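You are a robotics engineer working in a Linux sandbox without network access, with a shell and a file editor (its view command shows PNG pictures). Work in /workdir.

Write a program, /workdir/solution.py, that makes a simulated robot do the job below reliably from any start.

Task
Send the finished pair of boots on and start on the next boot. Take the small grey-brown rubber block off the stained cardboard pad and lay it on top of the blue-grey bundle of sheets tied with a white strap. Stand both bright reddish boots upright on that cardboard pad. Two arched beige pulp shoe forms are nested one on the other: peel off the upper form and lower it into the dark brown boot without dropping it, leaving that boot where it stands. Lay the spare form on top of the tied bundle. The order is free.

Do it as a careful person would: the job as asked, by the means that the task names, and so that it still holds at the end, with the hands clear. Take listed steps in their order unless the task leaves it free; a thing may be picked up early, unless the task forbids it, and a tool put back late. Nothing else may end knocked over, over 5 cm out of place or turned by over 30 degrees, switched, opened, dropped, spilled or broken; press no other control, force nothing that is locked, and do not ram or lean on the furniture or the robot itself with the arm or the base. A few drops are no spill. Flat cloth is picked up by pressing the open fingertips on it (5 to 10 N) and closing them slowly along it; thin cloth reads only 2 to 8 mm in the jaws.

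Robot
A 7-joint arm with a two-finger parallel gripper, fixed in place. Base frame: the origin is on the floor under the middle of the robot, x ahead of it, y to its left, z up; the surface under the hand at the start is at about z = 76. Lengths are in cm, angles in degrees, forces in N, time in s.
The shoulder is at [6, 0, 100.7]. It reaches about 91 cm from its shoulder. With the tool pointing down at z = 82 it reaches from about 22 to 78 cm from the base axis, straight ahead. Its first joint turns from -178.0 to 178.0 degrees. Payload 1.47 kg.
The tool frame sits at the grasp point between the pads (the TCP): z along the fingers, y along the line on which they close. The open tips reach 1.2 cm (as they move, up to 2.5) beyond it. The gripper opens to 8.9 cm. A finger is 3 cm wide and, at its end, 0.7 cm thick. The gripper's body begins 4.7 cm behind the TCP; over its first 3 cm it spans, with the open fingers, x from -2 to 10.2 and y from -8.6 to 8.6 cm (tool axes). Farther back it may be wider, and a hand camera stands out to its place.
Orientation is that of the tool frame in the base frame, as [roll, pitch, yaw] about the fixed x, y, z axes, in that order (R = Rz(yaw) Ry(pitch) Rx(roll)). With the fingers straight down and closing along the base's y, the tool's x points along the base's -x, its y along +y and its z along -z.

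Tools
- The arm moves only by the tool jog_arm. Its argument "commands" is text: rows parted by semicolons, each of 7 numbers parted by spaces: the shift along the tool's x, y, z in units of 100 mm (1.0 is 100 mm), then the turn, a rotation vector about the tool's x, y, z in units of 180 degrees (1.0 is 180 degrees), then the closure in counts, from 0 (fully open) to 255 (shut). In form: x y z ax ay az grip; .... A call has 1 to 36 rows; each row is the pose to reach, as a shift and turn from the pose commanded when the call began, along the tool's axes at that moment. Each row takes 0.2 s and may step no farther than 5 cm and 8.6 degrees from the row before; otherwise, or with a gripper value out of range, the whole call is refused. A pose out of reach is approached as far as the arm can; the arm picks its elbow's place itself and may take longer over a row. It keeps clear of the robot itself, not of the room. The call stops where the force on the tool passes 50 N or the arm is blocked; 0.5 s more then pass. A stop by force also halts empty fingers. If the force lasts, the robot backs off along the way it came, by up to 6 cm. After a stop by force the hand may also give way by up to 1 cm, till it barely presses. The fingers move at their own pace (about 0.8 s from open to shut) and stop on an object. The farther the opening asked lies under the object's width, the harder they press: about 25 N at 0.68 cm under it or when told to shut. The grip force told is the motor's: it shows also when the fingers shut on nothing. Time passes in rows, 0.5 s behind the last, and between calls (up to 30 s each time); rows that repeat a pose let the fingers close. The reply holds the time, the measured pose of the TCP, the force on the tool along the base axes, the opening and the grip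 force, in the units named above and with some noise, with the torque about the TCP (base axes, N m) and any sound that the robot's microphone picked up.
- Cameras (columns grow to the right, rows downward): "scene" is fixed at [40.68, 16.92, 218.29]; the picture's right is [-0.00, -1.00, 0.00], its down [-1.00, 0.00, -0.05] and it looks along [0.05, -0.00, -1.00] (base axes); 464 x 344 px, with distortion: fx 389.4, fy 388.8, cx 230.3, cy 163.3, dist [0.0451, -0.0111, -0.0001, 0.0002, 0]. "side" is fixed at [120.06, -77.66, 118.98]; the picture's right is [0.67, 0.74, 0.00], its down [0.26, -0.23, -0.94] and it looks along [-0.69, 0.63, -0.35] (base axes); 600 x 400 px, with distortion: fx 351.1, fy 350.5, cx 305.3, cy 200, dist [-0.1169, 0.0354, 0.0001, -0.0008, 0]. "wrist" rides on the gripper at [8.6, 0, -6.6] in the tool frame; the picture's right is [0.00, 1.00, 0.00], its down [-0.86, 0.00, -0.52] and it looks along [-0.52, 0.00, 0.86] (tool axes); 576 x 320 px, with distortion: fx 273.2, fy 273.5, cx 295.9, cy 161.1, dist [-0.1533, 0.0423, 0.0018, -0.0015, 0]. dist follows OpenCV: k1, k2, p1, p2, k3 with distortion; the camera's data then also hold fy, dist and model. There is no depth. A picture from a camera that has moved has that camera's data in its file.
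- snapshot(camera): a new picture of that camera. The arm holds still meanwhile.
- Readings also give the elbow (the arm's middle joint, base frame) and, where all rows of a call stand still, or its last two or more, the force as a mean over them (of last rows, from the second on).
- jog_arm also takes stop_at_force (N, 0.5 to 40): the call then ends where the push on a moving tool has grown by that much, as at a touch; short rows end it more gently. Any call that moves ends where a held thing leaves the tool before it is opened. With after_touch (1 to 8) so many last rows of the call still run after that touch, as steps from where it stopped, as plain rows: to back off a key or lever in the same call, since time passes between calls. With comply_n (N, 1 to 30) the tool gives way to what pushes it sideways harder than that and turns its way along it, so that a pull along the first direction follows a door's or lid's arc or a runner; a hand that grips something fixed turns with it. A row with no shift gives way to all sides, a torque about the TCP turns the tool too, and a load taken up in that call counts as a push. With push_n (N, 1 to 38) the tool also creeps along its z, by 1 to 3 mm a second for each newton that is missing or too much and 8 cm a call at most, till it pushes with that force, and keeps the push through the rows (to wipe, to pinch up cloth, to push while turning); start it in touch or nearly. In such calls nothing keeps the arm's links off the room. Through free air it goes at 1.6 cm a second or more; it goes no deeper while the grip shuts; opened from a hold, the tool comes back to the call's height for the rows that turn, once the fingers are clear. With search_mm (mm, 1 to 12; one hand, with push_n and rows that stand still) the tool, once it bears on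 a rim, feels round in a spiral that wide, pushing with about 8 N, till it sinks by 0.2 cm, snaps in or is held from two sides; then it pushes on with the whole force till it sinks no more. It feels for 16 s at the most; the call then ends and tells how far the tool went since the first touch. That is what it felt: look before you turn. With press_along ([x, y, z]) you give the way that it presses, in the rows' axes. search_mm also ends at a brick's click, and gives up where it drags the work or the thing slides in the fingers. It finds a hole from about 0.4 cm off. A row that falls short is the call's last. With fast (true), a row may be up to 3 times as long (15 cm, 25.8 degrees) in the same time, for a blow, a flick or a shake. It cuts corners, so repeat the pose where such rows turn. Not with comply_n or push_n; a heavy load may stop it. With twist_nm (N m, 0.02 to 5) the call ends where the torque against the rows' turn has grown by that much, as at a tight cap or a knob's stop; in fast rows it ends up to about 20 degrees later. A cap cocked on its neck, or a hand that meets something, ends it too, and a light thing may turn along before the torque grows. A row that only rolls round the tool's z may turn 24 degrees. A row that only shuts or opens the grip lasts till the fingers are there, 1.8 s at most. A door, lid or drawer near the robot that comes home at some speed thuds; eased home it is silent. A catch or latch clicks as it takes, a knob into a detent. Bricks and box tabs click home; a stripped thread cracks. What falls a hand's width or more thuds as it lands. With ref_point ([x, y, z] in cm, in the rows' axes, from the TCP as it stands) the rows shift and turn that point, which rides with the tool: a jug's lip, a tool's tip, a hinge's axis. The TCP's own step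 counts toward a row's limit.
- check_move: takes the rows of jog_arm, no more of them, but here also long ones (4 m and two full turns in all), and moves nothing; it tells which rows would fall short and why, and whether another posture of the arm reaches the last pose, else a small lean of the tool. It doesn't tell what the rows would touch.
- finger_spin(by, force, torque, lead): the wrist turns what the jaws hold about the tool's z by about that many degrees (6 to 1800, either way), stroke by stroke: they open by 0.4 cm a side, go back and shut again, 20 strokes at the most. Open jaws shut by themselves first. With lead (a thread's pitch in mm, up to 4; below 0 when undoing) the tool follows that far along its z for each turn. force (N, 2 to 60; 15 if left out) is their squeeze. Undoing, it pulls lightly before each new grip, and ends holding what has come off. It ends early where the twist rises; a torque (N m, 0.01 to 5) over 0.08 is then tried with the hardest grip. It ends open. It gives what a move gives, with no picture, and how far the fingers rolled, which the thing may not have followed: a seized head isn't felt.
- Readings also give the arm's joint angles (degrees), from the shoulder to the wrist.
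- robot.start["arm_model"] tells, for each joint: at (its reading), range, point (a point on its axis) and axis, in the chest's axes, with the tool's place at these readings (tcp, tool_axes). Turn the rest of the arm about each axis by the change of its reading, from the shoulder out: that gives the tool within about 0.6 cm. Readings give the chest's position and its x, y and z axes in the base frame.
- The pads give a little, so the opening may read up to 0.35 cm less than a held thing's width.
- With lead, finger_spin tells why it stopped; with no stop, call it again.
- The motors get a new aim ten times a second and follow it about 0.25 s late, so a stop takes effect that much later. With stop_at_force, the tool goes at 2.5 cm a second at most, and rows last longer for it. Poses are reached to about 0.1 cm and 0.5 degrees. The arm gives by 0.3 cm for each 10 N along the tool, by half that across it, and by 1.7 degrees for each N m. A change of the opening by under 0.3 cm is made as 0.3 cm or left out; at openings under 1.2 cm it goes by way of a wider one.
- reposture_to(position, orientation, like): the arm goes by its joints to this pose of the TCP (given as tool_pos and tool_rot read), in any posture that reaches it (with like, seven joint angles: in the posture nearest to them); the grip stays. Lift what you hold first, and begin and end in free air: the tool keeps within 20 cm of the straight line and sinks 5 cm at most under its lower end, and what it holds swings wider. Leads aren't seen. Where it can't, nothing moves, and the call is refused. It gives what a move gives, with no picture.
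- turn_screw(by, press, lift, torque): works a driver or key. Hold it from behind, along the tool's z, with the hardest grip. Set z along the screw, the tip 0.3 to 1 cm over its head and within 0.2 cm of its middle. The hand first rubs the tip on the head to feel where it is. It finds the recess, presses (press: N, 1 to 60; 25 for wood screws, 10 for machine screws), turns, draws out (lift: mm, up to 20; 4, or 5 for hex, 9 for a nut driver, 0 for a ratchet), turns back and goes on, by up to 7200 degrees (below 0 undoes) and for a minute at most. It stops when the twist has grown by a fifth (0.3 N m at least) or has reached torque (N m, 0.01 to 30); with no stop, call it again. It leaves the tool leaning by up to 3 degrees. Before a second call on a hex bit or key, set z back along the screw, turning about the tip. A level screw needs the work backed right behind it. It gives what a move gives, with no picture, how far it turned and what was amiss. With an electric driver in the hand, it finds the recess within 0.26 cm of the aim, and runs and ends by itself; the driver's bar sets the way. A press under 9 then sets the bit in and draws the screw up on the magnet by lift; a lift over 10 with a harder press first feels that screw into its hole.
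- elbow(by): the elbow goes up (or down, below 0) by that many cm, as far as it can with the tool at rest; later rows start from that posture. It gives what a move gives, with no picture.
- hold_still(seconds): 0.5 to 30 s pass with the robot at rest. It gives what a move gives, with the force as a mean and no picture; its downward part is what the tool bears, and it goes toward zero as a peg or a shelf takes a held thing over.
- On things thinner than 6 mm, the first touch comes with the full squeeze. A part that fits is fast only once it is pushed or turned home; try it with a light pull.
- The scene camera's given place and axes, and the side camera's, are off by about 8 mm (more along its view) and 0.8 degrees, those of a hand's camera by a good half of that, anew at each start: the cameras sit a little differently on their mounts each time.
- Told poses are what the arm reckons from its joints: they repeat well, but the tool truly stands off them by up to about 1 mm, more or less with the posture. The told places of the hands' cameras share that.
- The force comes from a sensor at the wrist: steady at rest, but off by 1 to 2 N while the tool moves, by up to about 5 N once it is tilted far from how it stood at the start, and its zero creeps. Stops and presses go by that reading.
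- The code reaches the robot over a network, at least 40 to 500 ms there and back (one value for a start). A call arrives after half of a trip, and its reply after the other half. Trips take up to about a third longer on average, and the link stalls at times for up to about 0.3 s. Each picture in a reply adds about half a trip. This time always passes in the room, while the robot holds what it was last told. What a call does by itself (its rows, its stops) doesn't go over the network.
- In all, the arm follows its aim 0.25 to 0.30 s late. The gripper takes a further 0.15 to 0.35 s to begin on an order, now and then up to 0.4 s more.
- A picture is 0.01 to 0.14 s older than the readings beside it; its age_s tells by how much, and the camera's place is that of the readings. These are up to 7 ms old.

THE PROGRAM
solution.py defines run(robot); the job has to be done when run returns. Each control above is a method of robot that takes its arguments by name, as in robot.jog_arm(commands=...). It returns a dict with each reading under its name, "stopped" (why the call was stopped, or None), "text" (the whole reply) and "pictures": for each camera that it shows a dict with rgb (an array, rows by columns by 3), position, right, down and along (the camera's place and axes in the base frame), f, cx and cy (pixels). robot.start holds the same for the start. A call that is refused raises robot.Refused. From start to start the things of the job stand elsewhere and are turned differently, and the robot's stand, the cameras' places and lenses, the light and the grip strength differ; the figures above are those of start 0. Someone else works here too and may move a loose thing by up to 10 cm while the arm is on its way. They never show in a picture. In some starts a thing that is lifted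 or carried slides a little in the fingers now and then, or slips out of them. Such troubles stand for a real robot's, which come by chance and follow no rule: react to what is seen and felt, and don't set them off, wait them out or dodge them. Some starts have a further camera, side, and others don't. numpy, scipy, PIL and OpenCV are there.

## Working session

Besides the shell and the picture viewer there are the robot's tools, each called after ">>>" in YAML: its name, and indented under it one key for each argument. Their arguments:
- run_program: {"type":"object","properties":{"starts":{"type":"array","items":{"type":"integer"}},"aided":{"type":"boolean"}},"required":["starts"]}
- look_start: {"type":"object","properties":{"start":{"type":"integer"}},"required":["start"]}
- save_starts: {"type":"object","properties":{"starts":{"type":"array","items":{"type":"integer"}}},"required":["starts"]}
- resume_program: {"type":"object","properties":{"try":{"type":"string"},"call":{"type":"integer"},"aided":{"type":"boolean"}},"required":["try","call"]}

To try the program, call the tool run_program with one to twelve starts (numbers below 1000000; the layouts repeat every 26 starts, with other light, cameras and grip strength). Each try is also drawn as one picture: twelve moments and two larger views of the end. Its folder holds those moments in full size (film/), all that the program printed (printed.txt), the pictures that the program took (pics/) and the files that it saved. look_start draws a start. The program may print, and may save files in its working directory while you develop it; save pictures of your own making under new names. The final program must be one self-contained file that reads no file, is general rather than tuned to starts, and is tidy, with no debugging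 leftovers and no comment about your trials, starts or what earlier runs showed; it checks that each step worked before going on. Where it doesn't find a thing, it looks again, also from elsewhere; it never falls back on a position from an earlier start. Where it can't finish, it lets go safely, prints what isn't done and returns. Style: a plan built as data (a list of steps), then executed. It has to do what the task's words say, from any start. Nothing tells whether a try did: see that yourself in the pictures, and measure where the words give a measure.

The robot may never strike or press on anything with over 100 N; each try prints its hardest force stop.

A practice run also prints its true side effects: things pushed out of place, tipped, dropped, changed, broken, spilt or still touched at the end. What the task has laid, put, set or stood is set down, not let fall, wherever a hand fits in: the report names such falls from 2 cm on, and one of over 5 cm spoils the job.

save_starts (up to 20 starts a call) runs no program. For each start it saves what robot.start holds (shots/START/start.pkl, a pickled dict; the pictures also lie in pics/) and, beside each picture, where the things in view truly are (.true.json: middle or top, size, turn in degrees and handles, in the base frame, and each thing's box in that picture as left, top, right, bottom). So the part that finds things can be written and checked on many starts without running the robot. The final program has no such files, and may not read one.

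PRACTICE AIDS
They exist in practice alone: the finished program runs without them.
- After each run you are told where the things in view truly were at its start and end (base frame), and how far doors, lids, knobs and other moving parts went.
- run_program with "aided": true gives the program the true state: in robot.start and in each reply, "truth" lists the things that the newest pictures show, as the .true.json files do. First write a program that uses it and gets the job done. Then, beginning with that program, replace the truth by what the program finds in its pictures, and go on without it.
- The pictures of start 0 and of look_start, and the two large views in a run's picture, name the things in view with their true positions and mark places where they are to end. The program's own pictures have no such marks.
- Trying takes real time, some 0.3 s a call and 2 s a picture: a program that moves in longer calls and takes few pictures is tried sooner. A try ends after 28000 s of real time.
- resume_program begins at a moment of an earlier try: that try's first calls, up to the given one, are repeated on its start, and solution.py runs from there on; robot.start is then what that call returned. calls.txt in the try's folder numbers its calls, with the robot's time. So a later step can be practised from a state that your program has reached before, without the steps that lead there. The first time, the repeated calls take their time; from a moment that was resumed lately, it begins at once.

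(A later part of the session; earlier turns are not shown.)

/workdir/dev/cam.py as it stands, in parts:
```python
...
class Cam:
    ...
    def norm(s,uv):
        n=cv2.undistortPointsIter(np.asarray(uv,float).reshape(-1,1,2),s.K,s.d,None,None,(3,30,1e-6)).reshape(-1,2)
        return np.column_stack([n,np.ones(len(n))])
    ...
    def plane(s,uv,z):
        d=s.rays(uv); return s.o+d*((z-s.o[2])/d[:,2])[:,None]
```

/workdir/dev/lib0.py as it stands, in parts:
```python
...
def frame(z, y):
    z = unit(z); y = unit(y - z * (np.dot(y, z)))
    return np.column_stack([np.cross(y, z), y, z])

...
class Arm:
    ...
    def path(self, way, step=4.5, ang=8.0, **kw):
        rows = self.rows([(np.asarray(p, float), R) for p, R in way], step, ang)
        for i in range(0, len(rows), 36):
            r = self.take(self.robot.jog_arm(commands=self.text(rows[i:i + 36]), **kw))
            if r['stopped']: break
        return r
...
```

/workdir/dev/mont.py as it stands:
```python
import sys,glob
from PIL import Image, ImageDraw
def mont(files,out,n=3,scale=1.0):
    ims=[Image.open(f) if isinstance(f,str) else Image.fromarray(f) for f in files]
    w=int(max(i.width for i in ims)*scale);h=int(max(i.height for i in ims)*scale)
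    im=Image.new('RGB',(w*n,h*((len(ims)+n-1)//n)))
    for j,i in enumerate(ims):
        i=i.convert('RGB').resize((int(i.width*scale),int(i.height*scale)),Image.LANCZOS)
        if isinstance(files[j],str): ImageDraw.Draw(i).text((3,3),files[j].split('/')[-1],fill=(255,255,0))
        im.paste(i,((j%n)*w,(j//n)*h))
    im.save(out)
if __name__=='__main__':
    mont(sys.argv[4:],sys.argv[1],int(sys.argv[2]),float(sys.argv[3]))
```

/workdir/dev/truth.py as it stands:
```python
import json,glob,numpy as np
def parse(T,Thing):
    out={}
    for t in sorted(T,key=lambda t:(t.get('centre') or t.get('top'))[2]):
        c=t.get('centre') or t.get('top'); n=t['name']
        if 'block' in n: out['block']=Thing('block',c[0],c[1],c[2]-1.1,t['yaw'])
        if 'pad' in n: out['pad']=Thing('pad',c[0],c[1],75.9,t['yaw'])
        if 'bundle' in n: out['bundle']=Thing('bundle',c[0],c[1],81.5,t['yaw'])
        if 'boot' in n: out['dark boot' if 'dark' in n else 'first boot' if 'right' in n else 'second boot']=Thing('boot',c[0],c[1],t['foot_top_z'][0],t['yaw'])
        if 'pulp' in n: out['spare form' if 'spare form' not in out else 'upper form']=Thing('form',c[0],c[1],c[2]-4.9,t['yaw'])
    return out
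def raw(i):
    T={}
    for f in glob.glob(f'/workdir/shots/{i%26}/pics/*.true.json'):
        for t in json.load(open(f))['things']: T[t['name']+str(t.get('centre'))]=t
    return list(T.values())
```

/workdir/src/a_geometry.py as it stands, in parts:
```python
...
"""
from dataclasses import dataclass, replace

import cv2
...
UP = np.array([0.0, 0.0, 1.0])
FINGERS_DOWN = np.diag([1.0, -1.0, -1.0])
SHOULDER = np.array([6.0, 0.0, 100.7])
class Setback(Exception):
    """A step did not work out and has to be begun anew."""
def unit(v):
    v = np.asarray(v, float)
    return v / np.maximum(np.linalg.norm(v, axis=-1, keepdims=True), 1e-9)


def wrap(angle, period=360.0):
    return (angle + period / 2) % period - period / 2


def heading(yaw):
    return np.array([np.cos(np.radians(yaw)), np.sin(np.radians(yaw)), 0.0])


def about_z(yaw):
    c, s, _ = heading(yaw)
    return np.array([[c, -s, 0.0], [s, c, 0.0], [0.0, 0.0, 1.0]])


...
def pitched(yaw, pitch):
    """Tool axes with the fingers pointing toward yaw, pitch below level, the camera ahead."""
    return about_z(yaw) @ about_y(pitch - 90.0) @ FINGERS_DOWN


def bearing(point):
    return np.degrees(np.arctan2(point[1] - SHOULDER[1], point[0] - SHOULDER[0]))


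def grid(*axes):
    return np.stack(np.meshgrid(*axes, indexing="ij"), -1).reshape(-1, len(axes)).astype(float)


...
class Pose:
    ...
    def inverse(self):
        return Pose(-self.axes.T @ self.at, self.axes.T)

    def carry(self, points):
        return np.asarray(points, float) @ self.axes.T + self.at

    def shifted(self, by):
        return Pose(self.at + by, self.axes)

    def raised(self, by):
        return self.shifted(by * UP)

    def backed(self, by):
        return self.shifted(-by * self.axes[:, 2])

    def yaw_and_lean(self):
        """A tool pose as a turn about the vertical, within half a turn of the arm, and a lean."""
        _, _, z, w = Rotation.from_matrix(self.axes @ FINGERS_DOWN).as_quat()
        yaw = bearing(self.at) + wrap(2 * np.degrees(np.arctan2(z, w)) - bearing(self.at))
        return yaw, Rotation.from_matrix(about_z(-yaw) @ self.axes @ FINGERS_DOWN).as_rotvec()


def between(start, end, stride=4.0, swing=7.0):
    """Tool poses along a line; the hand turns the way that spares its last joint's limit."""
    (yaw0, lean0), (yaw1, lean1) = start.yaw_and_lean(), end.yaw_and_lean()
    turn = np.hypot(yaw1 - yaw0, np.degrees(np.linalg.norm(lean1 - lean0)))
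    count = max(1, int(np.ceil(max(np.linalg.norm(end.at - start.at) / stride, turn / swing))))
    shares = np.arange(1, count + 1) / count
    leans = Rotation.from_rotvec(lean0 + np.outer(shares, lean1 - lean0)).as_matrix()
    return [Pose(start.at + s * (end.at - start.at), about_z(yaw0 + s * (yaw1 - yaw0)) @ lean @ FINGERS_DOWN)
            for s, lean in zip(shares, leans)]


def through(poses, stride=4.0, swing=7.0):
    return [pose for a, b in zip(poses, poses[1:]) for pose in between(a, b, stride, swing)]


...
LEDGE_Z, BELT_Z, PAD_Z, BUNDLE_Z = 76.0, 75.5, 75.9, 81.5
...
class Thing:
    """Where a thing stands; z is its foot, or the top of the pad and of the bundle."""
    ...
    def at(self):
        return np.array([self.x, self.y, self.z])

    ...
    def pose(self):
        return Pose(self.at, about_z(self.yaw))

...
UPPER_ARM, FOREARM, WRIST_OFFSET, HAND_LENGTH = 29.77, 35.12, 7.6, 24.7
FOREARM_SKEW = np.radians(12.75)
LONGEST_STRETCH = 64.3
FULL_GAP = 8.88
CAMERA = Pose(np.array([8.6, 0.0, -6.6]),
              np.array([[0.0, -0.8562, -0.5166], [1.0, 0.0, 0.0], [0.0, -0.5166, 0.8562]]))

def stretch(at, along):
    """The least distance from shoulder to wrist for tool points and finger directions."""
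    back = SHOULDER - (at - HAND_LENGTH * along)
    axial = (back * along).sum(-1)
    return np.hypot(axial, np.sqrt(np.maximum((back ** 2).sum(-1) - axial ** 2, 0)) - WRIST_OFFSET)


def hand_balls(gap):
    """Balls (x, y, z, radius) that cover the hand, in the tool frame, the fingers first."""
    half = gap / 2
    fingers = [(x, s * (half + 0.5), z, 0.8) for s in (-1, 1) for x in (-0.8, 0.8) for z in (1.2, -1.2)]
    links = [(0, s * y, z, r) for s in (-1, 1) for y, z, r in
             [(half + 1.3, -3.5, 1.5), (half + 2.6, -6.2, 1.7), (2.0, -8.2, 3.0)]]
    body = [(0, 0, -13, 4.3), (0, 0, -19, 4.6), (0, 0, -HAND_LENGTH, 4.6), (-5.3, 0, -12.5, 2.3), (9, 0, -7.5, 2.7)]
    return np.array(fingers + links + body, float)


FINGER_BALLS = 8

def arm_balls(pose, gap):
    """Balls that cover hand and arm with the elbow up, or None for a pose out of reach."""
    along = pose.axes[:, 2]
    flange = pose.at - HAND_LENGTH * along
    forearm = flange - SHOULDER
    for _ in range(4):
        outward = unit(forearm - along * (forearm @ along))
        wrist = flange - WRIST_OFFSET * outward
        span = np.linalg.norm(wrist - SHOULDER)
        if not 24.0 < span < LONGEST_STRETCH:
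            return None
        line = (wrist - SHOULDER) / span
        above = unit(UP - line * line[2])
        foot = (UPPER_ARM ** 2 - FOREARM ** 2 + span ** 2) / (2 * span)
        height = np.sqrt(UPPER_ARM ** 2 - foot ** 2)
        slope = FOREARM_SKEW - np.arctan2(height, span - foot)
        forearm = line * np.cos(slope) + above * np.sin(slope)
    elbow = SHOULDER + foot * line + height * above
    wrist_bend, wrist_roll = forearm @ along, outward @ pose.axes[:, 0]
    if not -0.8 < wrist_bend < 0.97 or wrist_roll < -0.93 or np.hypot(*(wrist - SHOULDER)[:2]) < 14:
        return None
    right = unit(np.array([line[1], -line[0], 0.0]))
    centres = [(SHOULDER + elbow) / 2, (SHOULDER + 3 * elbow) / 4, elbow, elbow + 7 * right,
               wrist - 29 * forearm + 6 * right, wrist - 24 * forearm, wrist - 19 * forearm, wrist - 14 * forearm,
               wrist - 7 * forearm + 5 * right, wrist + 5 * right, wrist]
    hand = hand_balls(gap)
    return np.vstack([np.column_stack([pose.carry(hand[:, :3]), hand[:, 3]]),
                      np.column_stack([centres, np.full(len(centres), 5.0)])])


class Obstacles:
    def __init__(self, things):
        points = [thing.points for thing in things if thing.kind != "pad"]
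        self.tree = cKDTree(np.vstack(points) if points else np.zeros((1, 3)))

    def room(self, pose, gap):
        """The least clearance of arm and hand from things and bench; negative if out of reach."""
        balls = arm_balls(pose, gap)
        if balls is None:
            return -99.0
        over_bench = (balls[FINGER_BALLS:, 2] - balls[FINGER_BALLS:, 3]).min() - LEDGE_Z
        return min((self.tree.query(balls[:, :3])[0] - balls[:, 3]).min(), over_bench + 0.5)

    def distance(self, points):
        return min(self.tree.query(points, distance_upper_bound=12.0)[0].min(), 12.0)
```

```bash
cd /workdir && head -c 1200 runs/017_start0/printed.txt; python3 - <<'E'
import re
s=open('src/a_geometry.py').read()
a=s.index('def arm_balls'); b=s.index('class Obstacles')
s=s[:a]+'''def arm_balls(pose, gap):
    """Balls that cover hand and arm with the elbow up, or None for a pose out of reach."""
    along = pose.axes[:, 2]
    flange = pose.at - HAND_LENGTH * along
    ahead = heading(bearing(flange))
    right = np.array([ahead[1], -ahead[0], 0.0])
    outward = unit(ahead * -along[2] + UP * (ahead @ along) - right * (right @ along) * (ahead @ along))
    wrist = flange - WRIST_OFFSET * outward
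    span = np.linalg.norm(wrist - SHOULDER)
    if not SHORTEST_STRETCH < span < LONGEST_STRETCH or (wrist - SHOULDER) @ ahead < 14:
        return None
    if outward @ pose.axes[:, 0] < np.cos(np.radians(WRIST_ROLL_LIMIT)):
        return None
    line = (wrist - SHOULDER) / span
    above = unit(UP - line * line[2])
    foot = (UPPER_ARM ** 2 - FOREARM ** 2 + span ** 2) / (2 * span)
    height = np.sqrt(UPPER_ARM ** 2 - foot ** 2)
    slope = FOREARM_SKEW - np.arctan2(height, span - foot)
    forearm = line * np.cos(slope) + above * np.sin(slope)
    elbow = SHOULDER + foot * line + height * above
    centres = [(SHOULDER + elbow) / 2, (SHOULDER + 3 * elbow) / 4, elbow, elbow + 7 * right,
               wrist - 29 * forearm + 6 * right, wrist - 24 * forearm, wrist - 19 * forearm, wrist - 14 * forearm,
               wrist - 7 * forearm + 5 * right, wrist + 5 * right, wrist]
    hand = hand_balls(gap)
    return np.vstack([np.column_stack([pose.carry(hand[:, :3]), hand[:, 3]]),
                      np.column_stack([centres, np.full(len(centres), 5.0)])])


'''+s[b:]
s=s.replace('LONGEST_STRETCH = 64.3','SHORTEST_STRETCH, LONGEST_STRETCH = 17.0, 64.2\nWRIST_ROLL_LIMIT = 160.0')
open('src/a_geometry.py','w').write(s)
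E
cat > dev/t.py <<'E'
import sys; sys.path[:0]=['dev','src']
from a_geometry import *; import truth
for i in range(26):
    W=truth.parse(truth.raw(i),Thing); b=W['block']; s='%2d r%.0f rel%4.0f '%(i,np.hypot(b.x-6,b.y),wrap(b.yaw-bearing(b.at),180))
    for names in (['first boot','second boot','dark boot'],['second boot','dark boot'],['first boot','dark boot'],['dark boot']):
        O=Obstacles([W[n] for n in names]); 
        best=(-99,)
        for t in (0,90,180,270):
                for ph in range(90,20,-5):
                    for back in (0,0.8) if t%180 else (0,1,2):
                        R=pitched(t,ph); tip=-back*heading(t)+UP*(0.4+1.5*np.cos(np.radians(ph)))
                        g=b.pose@Pose(tip,R).backed(1.6 if t%180 else 2.2)
                        r=min(O.room(g,8.8),3)-0.002*(90-ph)-.1*back
                        if r>best[0]: best=(round(float(r),1),t,ph,back)
        s+=' %-22s'%(best,)
    print(s)
E
python3 dev/t.py
```

```text
post 3.6 [50.01, 0.02, 117.99] [-5.5, -12.6, 4.6, 97.8, 1.1, 84.8, -0.9] [4.81, 0.51, 130.41] span 51.6 
p70 5.3 [56.04, -1.03, 100.09] [-5.4, -8.7, 3.9, 127.5, 1.5, 41.3, -2.3] [6.79, 0.32, 130.51] span 39.9 
r46 6.6 [51.96, -0.95, 91.47] [-5.0, -9.3, 3.8, 143.7, 2.2, 25.5, -3.0] [6.5, 0.3, 130.5] span 32.4 
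r42 7.5 [48.08, -1.06, 91.47] [-4.7, -17.1, 3.3, 151.1, 3.1, 25.8, -4.0] [2.41, 0.59, 130.21] span 28.7 
r38 8.4 [43.92, -0.93, 91.46] [-4.2, -26.3, 2.9, 158.5, 3.6, 27.6, -4.3] [-2.21, 0.9, 129.31] span 25.0 
r34 9.4 [40.03, -1.08, 91.48] [-4.0, -36.4, 2.3, 165.0, 3.7, 31.2, -4.8] [-7.12, 1.1, 127.41] span 21.7 
r30 10.3 [36.04, -0.92, 91.49] [-3.7, -49.0, 2.1, 171.5, 3.7, 37.3, -4.7] [-12.6, 1.4, 123.9] span 18.3 
up 11.4 [35.97, -0.96, 99.04] [-5.1, -54.2, 2.4, 161.0, 3.8, 53.1, -5.2] [-14.6, 2.09, 122.09] span 23.7 
out 13.5 [60.05, -1.09, 98.99] [-6.1, -0.6, 4.9, 120.6, 0.6, 40.0, -1.8] [10.99, -0.09, 130.09] span 42.9 
out 16.0 [77.99, -1.09, 97.18] [-3.7, 36.0, 4.1, 72.7, -2.8, 51.4, 0.5] [27.4, -1.0, 121.29] span 58.9 
elbow 17.0 [77.98, -1.08, 97.18] [-3.7, 36.0, 4.1, 72.7, -2.8, 51.4, 0.5] [27.4, -1.0, 121.29] span 58.9 
x82 18.2 [81.93, -0.95, 92.94] [-2.8, 48.4, 3. 0 r78 rel -79  (3.0, 270, 65, 0)      (3.0, 270, 65, 0)      (3.0, 270, 70, 0)      (3.0, 270, 75, 0)     
 1 r76 rel -78  (3.0, 270, 70, 0)      (3.0, 270, 70, 0)      (3.0, 270, 75, 0)      (3.0, 270, 75, 0)     
 2 r77 rel -76  (3.0, 270, 70, 0)      (3.0, 270, 75, 0)      (3.0, 270, 70, 0)      (3.0, 270, 75, 0)     
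 3 r64 rel  84  (3.0, 0, 90, 0)        (3.0, 0, 90, 0)        (3.0, 0, 90, 0)        (3.0, 0, 90, 0)       
 4 r72 rel -69  (3.0, 180, 80, 0)      (3.0, 180, 85, 0)      (3.0, 180, 80, 0)      (3.0, 180, 85, 0)     
 5 r85 rel -79  (0.3, 270, 45, 0.8)    (0.3, 270, 45, 0.8)    (2.6, 270, 55, 0.8)    (2.6, 270, 55, 0.8)   
 6 r87 rel -72  (-3.6, 270, 30, 0.8)   (-3.6, 270, 30, 0.8)   (-3.2, 270, 30, 0.8)   (2.9, 270, 35, 0)     
 7 r77 rel  79  (3.0, 90, 65, 0)       (3.0, 90, 65, 0)       (3.0, 90, 75, 0)       (3.0, 90, 75, 0)      
 8 r78 rel -79  (3.0, 270, 70, 0)      (3.0, 270, 70, 0)      (3.0, 270, 75, 0)      (3.0, 270, 75, 0)     
 9 r76 rel -73  (3.0, 90, 70, 0)       (3.0, 90, 70, 0)       (3.0, 90, 70, 0)       (3.0, 90, 70, 0)      
10 r85 rel -51  (-99,)                 (-99,)                 (-99,)                 (-99,)                
11 r84 rel -65  (-1.6, 270, 55, 0.8)   (-1.6, 270, 55, 0.8)   (-0.1, 270, 45, 0.8)   (2.9, 270, 45, 0)     
12 r73 rel  78  (3.0, 90, 85, 0)       (3.0, 90, 85, 0)       (3.0, 90, 85, 0)       (3.0, 90, 85, 0)      
13 r87 rel -74  (-4.3, 270, 35, 0.8)   (0.4, 270, 40, 0.8)    (-4.3, 270, 35, 0.8)   (2.8, 270, 35, 0.8)   
14 r83 rel -85  (1.5, 270, 60, 0.8)    (2.9, 270, 45, 0)      (1.5, 270, 60, 0.8)    (2.9, 270, 45, 0)     
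15 r81 rel -85  (1.2, 270, 60, 0.8)    (1.2, 270, 60, 0.8)    (2.9, 270, 45, 0)      (3.0, 270, 65, 0)     
16 r80 rel  62  (2.0, 90, 55, 0.8)     (2.0, 90, 55, 0.8)     (2.0, 90, 55, 0.8)     (2.0, 90, 55, 0.8)    
17 r65 rel  79  (3.0, 0, 90, 0)        (3.0, 0, 90, 0)        (3.0, 0, 90, 0)        (3.0, 0, 90, 0)       
18 r71 rel -73  (3.0, 0, 90, 0)        (3.0, 0, 90, 0)        (3.0, 0, 90, 0)        (3.0, 0, 90, 0)       
19 r76 rel  68  (3.0, 90, 75, 0)       (3.0, 90, 75, 0)       (3.0, 90, 75, 0)       (3.0, 90, 75, 0)      
20 r82 rel -80  (-0.1, 270, 60, 0.8)   (2.4, 270, 55, 0.8)    (-0.1, 270, 60, 0.8)   (2.9, 270, 45, 0)     
21 r80 rel  69  (2.9, 90, 60, 0.8)     (2.9, 90, 60, 0.8)     (3.0, 90, 65, 0)       (3.0, 90, 70, 0)      
22 r64 rel -87  (3.0, 0, 90, 0)        (3.0, 0, 90, 0)        (3.0, 0, 90, 0)        (3.0, 0, 90, 0)       
23 r83 rel -57  (-0.6, 270, 50, 0.8)   (2.9, 270, 45, 0)      (-0.6, 270, 50, 0.8)   (2.9, 270, 45, 0)     
24 r77 rel -77  (2.7, 90, 70, 0.8)     (2.7, 90, 70, 0.8)     (3.0, 90, 70, 0)       (3.0, 90, 75, 0)      
25 r75 rel  89  (3.0, 90, 75, 0)       (3.0, 90, 75, 0)       (3.0, 90, 80, 0)       (3.0, 90, 80, 0)      
```

```bash
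cd /workdir && python3 - <<'E'
import sys; sys.path.insert(0,'dev')
from mont import mont; import pickle
from cam import *
ims=[]
for i in (1,4,6):
    s=pickle.load(open(f'shots/{i}/start.pkl','rb'))
    for c in ('scene','side'):
        if c in s['pictures']:
            cam=Cam(s['pictures'][c]); im=cam.rgb.copy(); print(i,c,cam.o)
            ims.append(im)
mont(ims,'dev/m.png',3,1.1)
E
```

```text
1 scene [  9.03 -14.15 200.49]
1 side [-34.12 -77.11 136.94]
4 scene [ 21.12 -10.19 205.32]
4 side [117.   -60.46 132.8 ]
6 scene [ 46.73   6.93 202.22]
6 side [104.57 -27.12 143.07]
```

View /workdir/dev/m.png

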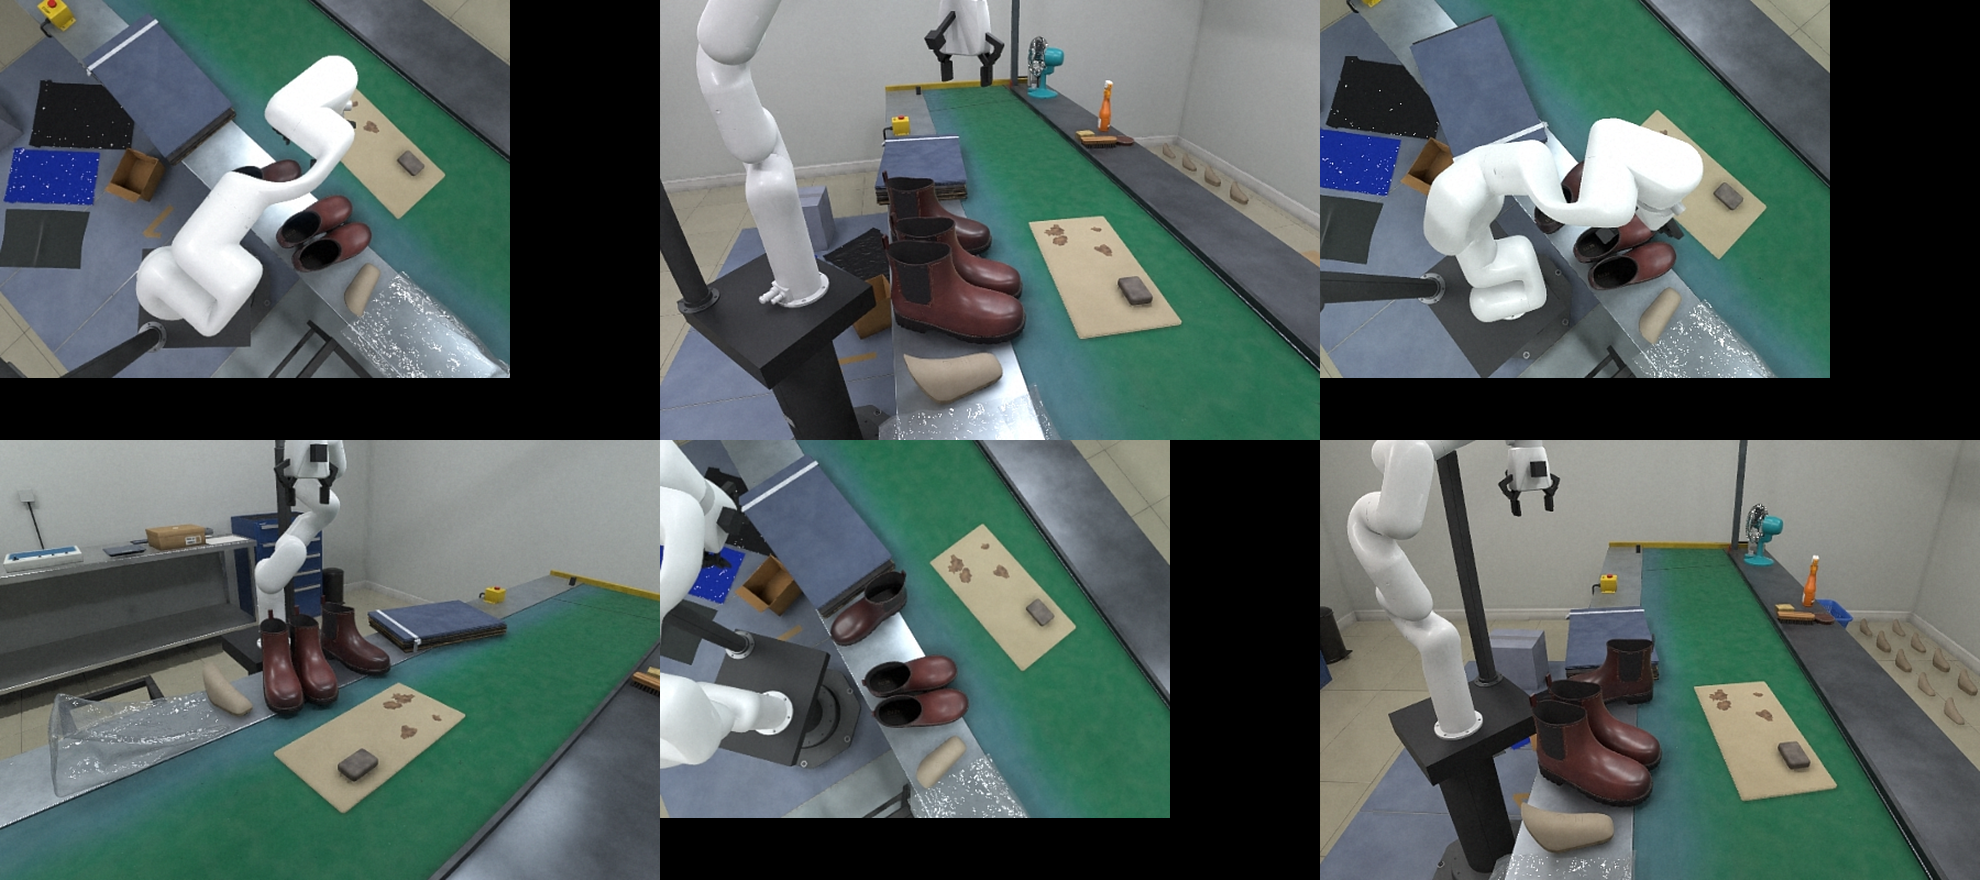

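```bash
cd /workdir && python3 - <<'E'
import sys; sys.path.insert(0,'dev')
import pickle
from cam import *
for i,uv in ((1,(152,336)),(4,(1432-1320,289)),(6,(739-660,643-440))):
    s=pickle.load(open(f'shots/{i}/start.pkl','rb')); print(Cam(s['pictures']['scene']).plane(np.array([uv])/1.1,75))
for i in range(26):
    s=pickle.load(open(f'shots/{i}/start.pkl','rb')); print(i,s['tool_pos'],s['tool_rot'],s['joint angles'],s['chest position'])
E
```

```text
[[-8.42820238 16.7689002  75.        ]]
[[-10.07286394  16.12263142  75.        ]]
[[-11.87722585  17.17390543  75.        ]]
0 [37.01, 4.22, 123.5] [180.0, 0.0, 180.0] [83.8, -37.8, -39.1, 91.4, -25.7, 117.2, -141.3] [-0.01, -0.0, 100.71]
1 [37.71, -26.86, 119.23] [180.0, -0.1, -179.9] [-32.2, -7.2, -7.1, 87.3, -0.9, 99.9, 140.4] [-0.01, -0.0, 100.69]
2 [36.36, -8.76, 127.69] [180.0, 0.0, 180.0] [-39.7, -17.5, 16.0, 80.2, 5.3, 116.5, 157.9] [0.0, 0.0, 100.71]
3 [33.7, -19.9, 126.32] [-180.0, 0.0, 179.9] [-33.5, -13.9, -1.6, 80.7, -0.4, 113.1, 144.8] [-0.01, -0.02, 100.7]
4 [40.24, -6.75, 126.38] [179.9, -0.1, 179.9] [-115.7, -41.4, 47.7, 75.1, 38.8, 128.7, 130.4] [-0.01, 0.0, 100.7]
5 [38.87, 4.59, 123.82] [180.0, 0.0, -180.0] [77.1, -30.4, -40.7, 88.5, -21.1, 114.0, -148.3] [-0.0, -0.0, 100.69]
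6 [4.27, 31.8, 126.42] [-179.9, 0.1, -180.0] [92.7, -17.8, 0.3, 84.0, 0.0, 113.8, -87.0] [-0.01, 0.01, 100.71]
7 [34.24, -31.19, 117.55] [-179.9, 0.1, -179.9] [-18.9, -8.5, -25.5, 90.7, -3.7, 96.9, 135.3] [-0.0, -0.0, 100.7]
8 [4.2, -31.74, 126.14] [-180.0, 0.0, -179.9] [-92.9, -18.3, -0.2, 85.0, -0.1, 113.3, 86.7] [0.01, -0.0, 100.71]
9 [7.62, -31.12, 125.92] [-180.0, 0.0, -180.0] [-87.0, -19.6, 0.0, 86.6, -0.1, 113.1, 93.0] [-0.01, 0.01, 100.72]
10 [31.9, -2.8, 120.32] [-179.8, 0.1, 180.0] [84.0, -57.8, -31.8, 103.8, -33.1, 124.9, -134.6] [0.01, -0.01, 100.7]
11 [29.96, -25.66, 117.12] [180.0, 0.0, -179.9] [-33.4, -21.3, -9.9, 103.9, -3.7, 97.1, 136.9] [-0.01, -0.02, 100.68]
12 [35.88, 7.02, 123.28] [-180.0, 0.0, -179.9] [87.4, -38.4, -37.6, 92.9, -25.2, 116.8, -135.7] [0.0, -0.01, 100.71]
13 [38.49, -25.67, 120.16] [-180.0, 0.0, 180.0] [-37.6, -6.7, -0.6, 85.2, -0.1, 101.5, 141.8] [-0.01, 0.0, 100.7]
14 [5.45, -41.58, 119.32] [-180.0, 0.0, -180.0] [-90.2, -7.1, -0.6, 87.1, -0.1, 100.0, 89.3] [-0.0, -0.0, 100.68]
15 [28.33, -14.95, 127.4] [-180.0, 0.0, 179.9] [-39.0, -25.0, 2.9, 87.5, 1.4, 117.4, 144.4] [0.0, 0.01, 100.69]
16 [31.56, 5.66, 126.74] [-180.0, -0.1, 180.0] [72.6, -35.2, -28.1, 89.1, -18.5, 121.5, -140.8] [0.0, 0.01, 100.69]
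17 [28.85, 27.28, 126.99] [-180.0, 0.0, 180.0] [48.9, -10.2, 0.9, 75.8, 0.2, 114.4, -130.1] [0.0, 0.01, 100.69]
18 [38.06, 26.34, 121.31] [-180.0, 0.1, -180.0] [39.5, -5.5, 0.0, 81.8, 0.0, 103.6, -140.6] [-0.0, -0.01, 100.7]
19 [35.59, -29.59, 119.88] [-179.9, 0.1, -180.0] [-19.0, -6.8, -23.2, 85.1, -2.7, 101.0, 137.4] [0.01, -0.01, 100.71]
20 [26.97, 37.62, 121.87] [179.7, 0.0, 180.0] [60.6, -1.9, 0.1, 76.8, 0.2, 104.8, -119.2] [-0.0, -0.03, 100.71]
21 [16.48, -34.01, 117.62] [179.9, 0.0, -180.0] [-69.1, -19.6, -2.8, 101.9, -0.9, 97.8, 108.2] [0.01, -0.0, 100.71]
22 [31.79, 4.03, 123.11] [-179.8, 0.0, 179.9] [72.1, -41.7, -28.5, 99.0, -21.1, 117.5, -140.0] [0.0, -0.02, 100.69]
23 [32.08, -27.34, 120.37] [-180.0, 0.0, -180.0] [-28.9, -14.1, -13.8, 91.7, -3.4, 102.0, 137.0] [0.0, -0.01, 100.71]
24 [21.54, -32.02, 118.53] [-180.0, 0.0, -180.0] [-64.0, -19.0, 0.0, 99.9, -0.1, 99.2, 115.9] [-0.01, -0.0, 100.7]
25 [32.03, -0.45, 127.18] [-180.0, 0.0, 180.0] [-84.2, -43.0, 32.1, 86.5, 27.5, 128.4, 138.4] [-0.01, -0.01, 100.71]
```

```bash
cd /workdir && python3 - <<'E'
s=open('src/a_geometry.py').read()
a=s.index('def arm_balls'); b=len(s)
s=s[:a]+'''def arm_balls(pose, gap):
    """Balls that cover hand and arm with the elbow up, or None for a pose out of reach."""
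    along = pose.axes[:, 2]
    flange = pose.at - HAND_LENGTH * along
    ahead = heading(bearing(flange))
    right = np.array([ahead[1], -ahead[0], 0.0])
    upright = UP * (ahead @ along) - ahead * along[2]
    forearm = unit(flange - SHOULDER)
    for _ in range(3):
        across = forearm - along * (forearm @ along)
        outward = unit(across + upright * (0.1 - 2 * min(across @ upright, 0.0)))
        wrist = flange - WRIST_OFFSET * outward
        span = np.linalg.norm(wrist - SHOULDER)
        if not SHORTEST_STRETCH < span < LONGEST_STRETCH:
            return None
        line = (wrist - SHOULDER) / span
        above = unit(UP - line * line[2])
        foot = (UPPER_ARM ** 2 - FOREARM ** 2 + span ** 2) / (2 * span)
        height = np.sqrt(UPPER_ARM ** 2 - foot ** 2)
        slope = FOREARM_SKEW - np.arctan2(height, span - foot)
        forearm = line * np.cos(slope) + above * np.sin(slope)
    if (wrist - SHOULDER) @ ahead < 12 or outward @ pose.axes[:, 0] < np.cos(np.radians(WRIST_ROLL_LIMIT)):
        return None
    elbow = SHOULDER + foot * line + height * above
    centres = [(SHOULDER + elbow) / 2, (SHOULDER + 3 * elbow) / 4, elbow, elbow + 7 * right,
               wrist - 29 * forearm + 6 * right, wrist - 24 * forearm, wrist - 19 * forearm, wrist - 14 * forearm,
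               wrist - 7 * forearm + 5 * right, wrist + 5 * right, wrist]
    hand = hand_balls(gap)
    return np.vstack([np.column_stack([pose.carry(hand[:, :3]), hand[:, 3]]),
                      np.column_stack([centres, np.full(len(centres), 5.0)])])


class Obstacles:
    def __init__(self, things):
        self.tree = cKDTree(np.vstack([STAND_POST] + [thing.points for thing in things if thing.kind != "pad"]))

    def distance(self, points):
        return min(self.tree.query(points, distance_upper_bound=8.0)[0].min(), 8.0)

    def room(self, pose, gap, load=None):
        """The least clearance of arm, hand and load (points in the tool frame); -inf out of reach."""
        balls = arm_balls(pose, gap)
        if balls is None:
            return -np.inf
        rooms = [(self.tree.query(balls[:, :3])[0] - balls[:, 3]).min(),
                 (balls[FINGER_BALLS:, 2] - balls[FINGER_BALLS:, 3]).min() - BELT_Z]
        if load is not None:
            points = pose.carry(load)
            rooms += [self.distance(points), 2 * (points[:, 2].min() - LEDGE_Z)]
        return min(rooms)


def route(start, end, obstacles, gap, load, wanted_room):
    """Tool poses round the shoulder, swerving up, in or out where that is needed to keep clear."""
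    stride = 3.0
    last = max(len(between(start, end, stride, 6.0)), 2)
    pose_at = blend(start, end, arc=True)

    def place(node):
        pose = pose_at(node[0] / last)
        return pose.shifted(stride * (node[1] * UP + node[2] * heading(bearing(pose.at))))

    @cache
    def room(node):
        return obstacles.room(place(node), gap, load)

    goal = (last, 0, 0)
    least_room = min(room((0, 0, 0)), room(goal), 1.5) - 0.3
    frontier, visited = [(0.0, 0.0, [(0, 0, 0)])], set()
    while frontier and len(visited) < 2500:
        _, cost, nodes = heapq.heappop(frontier)
        node = nodes[-1]
        if node == goal:
            smooth = ndimage.convolve1d(np.array(nodes, float), [0.25, 0.5, 0.25], axis=0)
            return through([start] + [place(node) for node in smooth[1:-1]] + [end], 4.6, 8.0)
        if node in visited:
            continue
        visited.add(node)
        for move in product((0, 1), (-1, 0, 1), (-1, 0, 1)):
            new = (node[0] + move[0], node[1] + move[1], node[2] + move[2])
            if new in visited or new[0] > last or not 0 <= new[1] <= 12 or not room(new) > least_room:
                continue
            toll = 1 + 0.03 * new[1] + 12 * max(1 - room(new) / wanted_room, 0) ** 2
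            total = cost + toll * math.dist(new, node)
            heapq.heappush(frontier, (total + 1.3 * math.dist(new, goal), total, nodes + [new]))
    raise Setback("there is no clear way for the arm")
'''
a=s.index('def between'); b=s.index('def through')
s=s[:a]+'''def blend(start, end, arc=False):
    """The tool pose at any share of a move; the hand turns the way that spares its last joint."""
    (yaw0, lean0), (yaw1, lean1) = start.yaw_and_lean(), end.yaw_and_lean()
    swing = bearing(end.at) - bearing(start.at) if arc else 0.0
    near, far = start.at - SHOULDER, about_z(-swing) @ (end.at - SHOULDER)

    def pose_at(share):
        lean = Rotation.from_rotvec(lean0 + share * (lean1 - lean0)).as_matrix()
        return Pose(SHOULDER + about_z(share * swing) @ (near + share * (far - near)),
                    about_z(yaw0 + share * (yaw1 - yaw0)) @ lean @ FINGERS_DOWN)
    return pose_at


def between(start, end, stride=4.0, swing=7.0):
    """Tool poses along a line, each within a stride and a swing of the one before."""
    (yaw0, lean0), (yaw1, lean1) = start.yaw_and_lean(), end.yaw_and_lean()
    turn = np.hypot(yaw1 - yaw0, np.degrees(np.linalg.norm(lean1 - lean0)))
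    count = max(1, math.ceil(max(np.linalg.norm(end.at - start.at) / stride, turn / swing)))
    return list(map(blend(start, end), np.arange(1, count + 1) / count))


'''+s[b:]
s=s.replace('from dataclasses import dataclass, replace\n','import heapq\nimport math\nfrom dataclasses import dataclass, replace\nfrom functools import cache\nfrom itertools import product\n')
s=s.replace('FULL_GAP = 8.88\n','FULL_GAP = 8.88\nSTAND_POST = grid([-12.0, -8.0], [14.5, 18.5], np.arange(76, 160, 4))\n')
s=s.replace('def hand_balls','@cache\ndef hand_balls')
s=s.replace("    return v / np.maximum(np.linalg.norm(v, axis=-1, keepdims=True), 1e-9)","    return v / np.sqrt((v * v).sum(-1, keepdims=True) + 1e-18)")
open('src/a_geometry.py','w').write(s)
E
cat > src/b_arm.py <<'E'


# ---------------------------------------------------------------- the arm

STAY = Pose(np.zeros(3), np.eye(3))
ROWS_PER_CALL = 36


class Arm:
    """The robot's arm and gripper, driven by poses in the base frame."""

    def __init__(self, robot):
        self.robot = robot
        self.opening = FULL_GAP
        self.note(robot.start)

    def note(self, reply):
        self.pose = Pose(np.array(reply["tool_pos"], float),
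                         Rotation.from_euler("xyz", reply["tool_rot"], degrees=True).as_matrix())
        self.gap, self.squeeze = reply["finger_gap"], reply["gripper_force"]
        self.force = np.array(reply["contact_force"], float)
        self.joints = reply["joint angles"]
        return reply.get("stopped")

    def jog(self, offsets, **guards):
        closure = round(255 * (1 - self.opening / FULL_GAP))
        rows = [np.r_[offset.at / 10, Rotation.from_matrix(offset.axes).as_rotvec() / np.pi] for offset in offsets]
        commands = "; ".join(" ".join(f"{value:.5f}" for value in row) + f" {closure}" for row in rows)
        return self.note(self.robot.jog_arm(commands=commands, **guards))

    def follow(self, poses, **guards):
        """Pass through the poses; returns why the move was stopped, or None."""
        for first in range(0, len(poses), ROWS_PER_CALL - 1):
            lead_in = between(self.pose, poses[first], 4.8, 8.3)
            here = self.pose.inverse()
            stopped = self.jog([here @ pose for pose in lead_in + poses[first + 1:first + ROWS_PER_CALL - 1]], **guards)
            if stopped:
                return stopped
        return None

    def line(self, pose, stride=2.0, **guards):
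        return self.follow(between(self.pose, pose, stride), **guards)

    def fingers(self, opening):
        self.opening = float(np.clip(opening, 0.0, FULL_GAP))
        return self.jog([STAY])

    def close_gently(self, widest, narrowest):
        """Close in small steps until the fingers press lightly."""
        for opening in np.arange(widest, narrowest, -0.32):
            self.fingers(opening)
            if self.squeeze > 6:
                break

    def square_up(self, pose):
        """Go to a pose in free air with the elbow up and the wrist unwound."""
        angles = Rotation.from_matrix(pose.axes).as_euler("xyz", degrees=True)
        return self.note(self.robot.reposture_to(position=pose.at.tolist(), orientation=angles.tolist(),
                                                 like=[float(bearing(pose.at)), -30, 0, 110, 0, 60, 0]))
E
python3 --version
```

```text
Python 3.13.15
```

```bash
cd /workdir && cat > src/d_choice.py <<'E'


# ---------------------------------------------------------------- choosing grips and places

STANDOFF = 9.0
HOVER = 3.0
LEAST_ROOM = 1.0


@dataclass(frozen=True, eq=False)
class Grip:
    """A way to hold a thing: the tool pose in its frame and the gaps that go with it."""
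    pose: Pose
    opening: float
    holds_between: tuple
    cost: float
    gentle: bool = False


def fingertips_at(point, yaw, pitch, overreach):
    return Pose(np.array(point, float), pitched(yaw, pitch)).backed(overreach)


def block_grips():
    for yaw, pitch, short in product((0, 90, 180, 270), range(90, 25, -5), (0.0, 0.8)):
        tips = UP * (0.4 + 1.5 * np.cos(np.radians(pitch))) - short * heading(yaw)
        cost = (90 - pitch) / 100 + short / 4
        if yaw % 180:
            yield Grip(fingertips_at(tips, yaw, pitch, 1.6), FULL_GAP, (7.1, 8.2), cost + 0.3)
        else:
            yield Grip(fingertips_at(tips, yaw, pitch, 2.2), 8.0, (4.5, 5.6), cost)


def shaft_grips():
    """Pinches of a side wall of the shaft, leaning toward the toe or the heel for reach."""
    for side, yaw, pitch in product((-1, 1), (0, 180), (90, 78, 66, 56)):
        lean = np.cos(np.radians(pitch))
        tips = np.array([SHAFT_X, side * 3.75, 13.1 + 1.4 * lean]) + 3.2 * lean * heading(yaw)
        yield Grip(fingertips_at(tips, yaw, pitch, 2.45), 3.0, (0.15, 1.4), 1.5 * lean ** 2)


BLOCK_GRIPS = list(block_grips())
SHAFT_GRIPS = list(shaft_grips())
TONGUE_GRIPS = [Grip(fingertips_at((-6.8, 0, 6.9), 0, pitch, 2.1), 7.2, (4.5, 5.6), abs(pitch - 62) / 50, True)
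                for pitch in (62, 72, 52)]
ARCH_GRIPS = [Grip(fingertips_at((-0.5, 0, 2.4), yaw, pitch, 2.1), 8.0, (4.8, 6.5), (90 - pitch) / 50, True)
              for yaw, pitch in product((0, 180), (90, 75, 60))]


def apart_from(world, *names):
    return [thing for name, thing in world.items() if name not in names]


def usable(grips, thing, others):
    """The grips that the arm can get to, the tight ones at a higher cost."""
    obstacles = Obstacles(others)
    rooms = [min(obstacles.room((thing.pose @ grip.pose).backed(back), grip.opening) for back in (0, STANDOFF))
             for grip in grips]
    return [replace(grip, cost=grip.cost + max(2.5 - room, 0)) for grip, room in zip(grips, rooms) if room > LEAST_ROOM]


def flat(points):
    return points[..., 0] + 1j * points[..., 1]


def outline(kind):
    return flat(cv2.convexHull(SHAPES[kind][:, :2].astype(np.float32))[:, 0])


def gaps_to(points, places, turns, kind):
    """How far a thing's outline would be from the points, seen from above, at each place."""
    edge = places[:, None] + turns[:, None] * np.r_[outline(kind), outline(kind) / 2]
    tree = cKDTree(points[:, :2])
    return tree.query(np.dstack([edge.real, edge.imag]), distance_upper_bound=8.0)[0].min(1).clip(max=8.0)


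def lane_to(block, grip):
    """Points round the space that the hand needs to fetch the block."""
    balls = np.vstack([arm_balls((block.pose @ grip.pose).backed(back), FULL_GAP) for back in (0, STANDOFF)])
    rings = [balls[:, :3] + share * (balls[:, 3:] + 0.5) * heading(yaw) for yaw in range(0, 360, 30) for share in (0.5, 1)]
    return np.vstack(rings)


def best_partner(places, turns, worth, partners):
    """For each place of one boot, the worth of the best place that it leaves to the other."""
    spine = places[:, None] + turns[:, None] * np.array([-9.0, -4.5, 0.0, 4.5, 8.7])
    radii = (4.2, 4.4, 4.9, 5.2, 4.7)
    gap = np.full((len(places), len(partners)), np.inf)
    for i, j in product(range(len(radii)), repeat=2):
        gap = np.minimum(gap, np.abs(spine[:, i, None] - spine[partners, j]) - radii[i] - radii[j])
    return np.where(gap > 1.2, worth[partners] + 0.6 * gap.clip(max=2.5), -20.0).max(1, initial=-20.0)


def choose_move(world, name, support_name, grips):
    """The grip and the place that put a thing well inside the support's edge, clear of the rest."""
    thing, support, others = world[name], world[support_name], apart_from(world, name)
    grips = usable(grips, thing, others)
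    if not grips:
        raise Blocked(f"the hand cannot get at the {name}")
    is_boot = thing.kind == "boot"
    half, pitch, enough = (PAD_HALF, 1.0, 1.5) if is_boot else (BUNDLE_HALF, 2.0, 8.0)
    local = grid(np.arange(-18, 18.1, pitch), np.arange(-6, 6.1, pitch), np.arange(0, 360, 7.5 * pitch))
    edge = flat(local)[:, None] + np.exp(1j * np.radians(local[:, 2:])) * outline(thing.kind)
    margin = np.minimum(half[0] - np.abs(edge.real), half[1] - np.abs(edge.imag)).min(1)
    local, margin = local[margin > MOST_OVERHANG + 0.4], margin[margin > MOST_OVERHANG + 0.4]
    places, yaws = flat(support.pose.carry(local * [1, 1, 0])), support.yaw + local[:, 2]
    turns = np.exp(1j * np.radians(yaws))

    costs = []
    for grip in grips:
        tool, along = places + turns * flat(grip.pose.at), turns * flat(grip.pose.axes[:, 2])
        span = stretch(np.column_stack([tool.real, tool.imag, np.full(len(tool), support.z + grip.pose.at[2] + HOVER)]),
                       np.column_stack([along.real, along.imag, np.full(len(tool), grip.pose.axes[2, 2])]))
        twist = np.abs(np.angle(turns * flat(grip.pose.axes[:, 0]) / (tool - flat(SHOULDER)), deg=True))
        costs.append(np.where((span < LONGEST_STRETCH - 1) & (twist < 110), grip.cost + twist / 150, np.inf))
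    worth = margin.clip(max=enough) - np.min(costs, 0) - 0.01 * np.abs(places - flat(thing.at))
    standing = np.vstack([other.points for other in apart_from(world, name, support_name, "pad")])
    gap = gaps_to(standing, places, turns, thing.kind)
    score = worth + 0.6 * gap.clip(max=enough + 1)

    if is_boot:
        waiting = [other for other in PAIR if other != name and not rests_on(world[other], support)]
        open_to_partner = np.isfinite(worth)
        if support.margin(world["block"].at) > -5:
            later = usable(BLOCK_GRIPS, world["block"], apart_from(world, "block", *PAIR))
            if later:
                lane = lane_to(world["block"], min(later, key=lambda grip: grip.cost))
                gap = np.minimum(gap, gaps_to(lane, places, turns, "boot"))
            if not usable(BLOCK_GRIPS, world["block"], apart_from(world, "block", name)):
                open_to_partner &= gap > 1.0
        if waiting:
            partners = np.flatnonzero(open_to_partner)
            score += best_partner(places, turns, worth, partners[::len(partners) // 600 + 1])

    obstacles = Obstacles(apart_from(world, name, support_name))
    for i in [i for i in np.argsort(-score) if np.isfinite(score[i]) and gap[i] > 1.0][:300]:
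        place = Thing(thing.kind, places[i].real, places[i].imag, support.z, yaws[i])
        for cost, grip in sorted(zip(np.array(costs)[:, i], grips), key=lambda option: option[0]):
            pose = place.pose @ grip.pose
            if np.isfinite(cost) and all(obstacles.room(each, grip.opening) > LEAST_ROOM
                                         for each in (pose, pose.raised(HOVER), pose.backed(STANDOFF))):
                return grip, place
    raise Blocked(f"there is no place for the {name} on the {support_name}")


PAIR = ("first boot", "second boot")
MOST_OVERHANG = -2.8


class Blocked(Setback):
    """A step cannot be done as things stand; another one may clear the way."""


def rests_on(thing, support):
    return support.margin(thing.points) > (MOST_OVERHANG if thing.kind == "boot" else 1.0)
E
cat > dev/t.py <<'E'
import sys,time; sys.path[:0]=['dev']
for f in ('a_geometry','b_arm','d_choice'): exec(open(f'src/{f}.py').read())
import truth
from mont import mont
ims=[]
for i in range(26):
    W=truth.parse(truth.raw(i),Thing); t0=time.time(); s='%2d '%i
    if abs(bearing(W['first boot'].at)-bearing(W['block'].at))>abs(bearing(W['second boot'].at)-bearing(W['block'].at)): W['first boot'],W['second boot']=W['second boot'],W['first boot']
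    del W['upper form']
    im=np.full((340,240,3),255,np.uint8)
    def draw(t,c): cv2.polylines(im,[np.int32(cv2.convexHull(np.float32(t.points[:,:2]*[1.8,-1.8]+[40,160])))],True,c,1,cv2.LINE_AA)
    for t in W.values(): draw(t,(120,120,120))
    todo=[('block','bundle',BLOCK_GRIPS),('first boot','pad',SHAFT_GRIPS),('second boot','pad',SHAFT_GRIPS),('spare form','bundle',ARCH_GRIPS)]
    while todo:
        for st in todo:
            try: g,p=choose_move(W,*st)
            except Blocked as e: continue
            a=(W[st[0]].pose@g.pose).raised(3); b=(p.pose@g.pose).raised(3); O=Obstacles(apart_from(W,st[0])); load=g.pose.inverse().carry(SHAPES[p.kind])
            try:
                R=route(a,b,O,g.holds_between[1],load,4.5); rs='h%.0f c%.1f'%(max(r.at[2] for r in R)-a.at[2]+3,min(O.room(r,g.holds_between[1],load) for r in R))
                cv2.polylines(im,[np.int32([r.at[:2]*[1.8,-1.8]+[40,160] for r in R])],False,(0,0,255))
            except Setback: rs='NOROUTE'
            W[st[0]]=p; draw(p,(255,0,0)); todo.remove(st); s+='| %s m%.1f p%.0f %s '%(st[0][:3],W[st[1]].margin(p.points),np.degrees(np.arcsin(-g.pose.axes[2,2])),rs); break
        else: s+='STUCK'; break
    print(s,'gap %.1f'%Obstacles([W['first boot']]).distance(W['second boot'].points),'%.1fs'%(time.time()-t0)); cv2.putText(im,str(i),(5,15),0,.5,(0,0,0)); ims.append(im)
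mont(ims,'dev/m.png',9,0.9)
E
python3 dev/t.py
```

```text
 0 | blo m9.4 p70 h11 c3.0 | fir m1.5 p90 h12 c0.6 | sec m1.8 p90 h3 c2.6 | spa m6.0 p60 h14 c3.0  gap 2.4 1.2s
 1 | blo m9.3 p75 h11 c3.0 | fir m1.5 p90 h12 c1.3 | sec m1.8 p90 h3 c2.6 | spa m5.8 p60 h13 c3.0  gap 2.4 1.1s
 2 | blo m8.5 p75 h11 c3.0 | sec m1.5 p90 h6 c2.5 | fir m1.8 p90 h3 c2.6 | spa m6.2 p60 h11 c3.0  gap 2.4 1.1s
 3 | blo m9.3 p90 h11 c3.0 | fir m0.9 p90 h9 c2.2 | sec m1.8 p90 h3 c4.1 | spa m6.2 p60 h16 c3.0  gap 3.9 1.1s
 4 | blo m8.5 p85 h11 c3.0 | fir m1.3 p90 h9 c1.3 | sec m1.5 p90 h24 c3.3 | spa m5.8 p60 h16 c3.0  gap 3.1 1.7sTraceback (most recent call last):
  File "/workdir/dev/t.py", line 9, in <module>
    del W['upper form']
        ~^^^^^^^^^^^^^^
KeyError: 'upper form'
```

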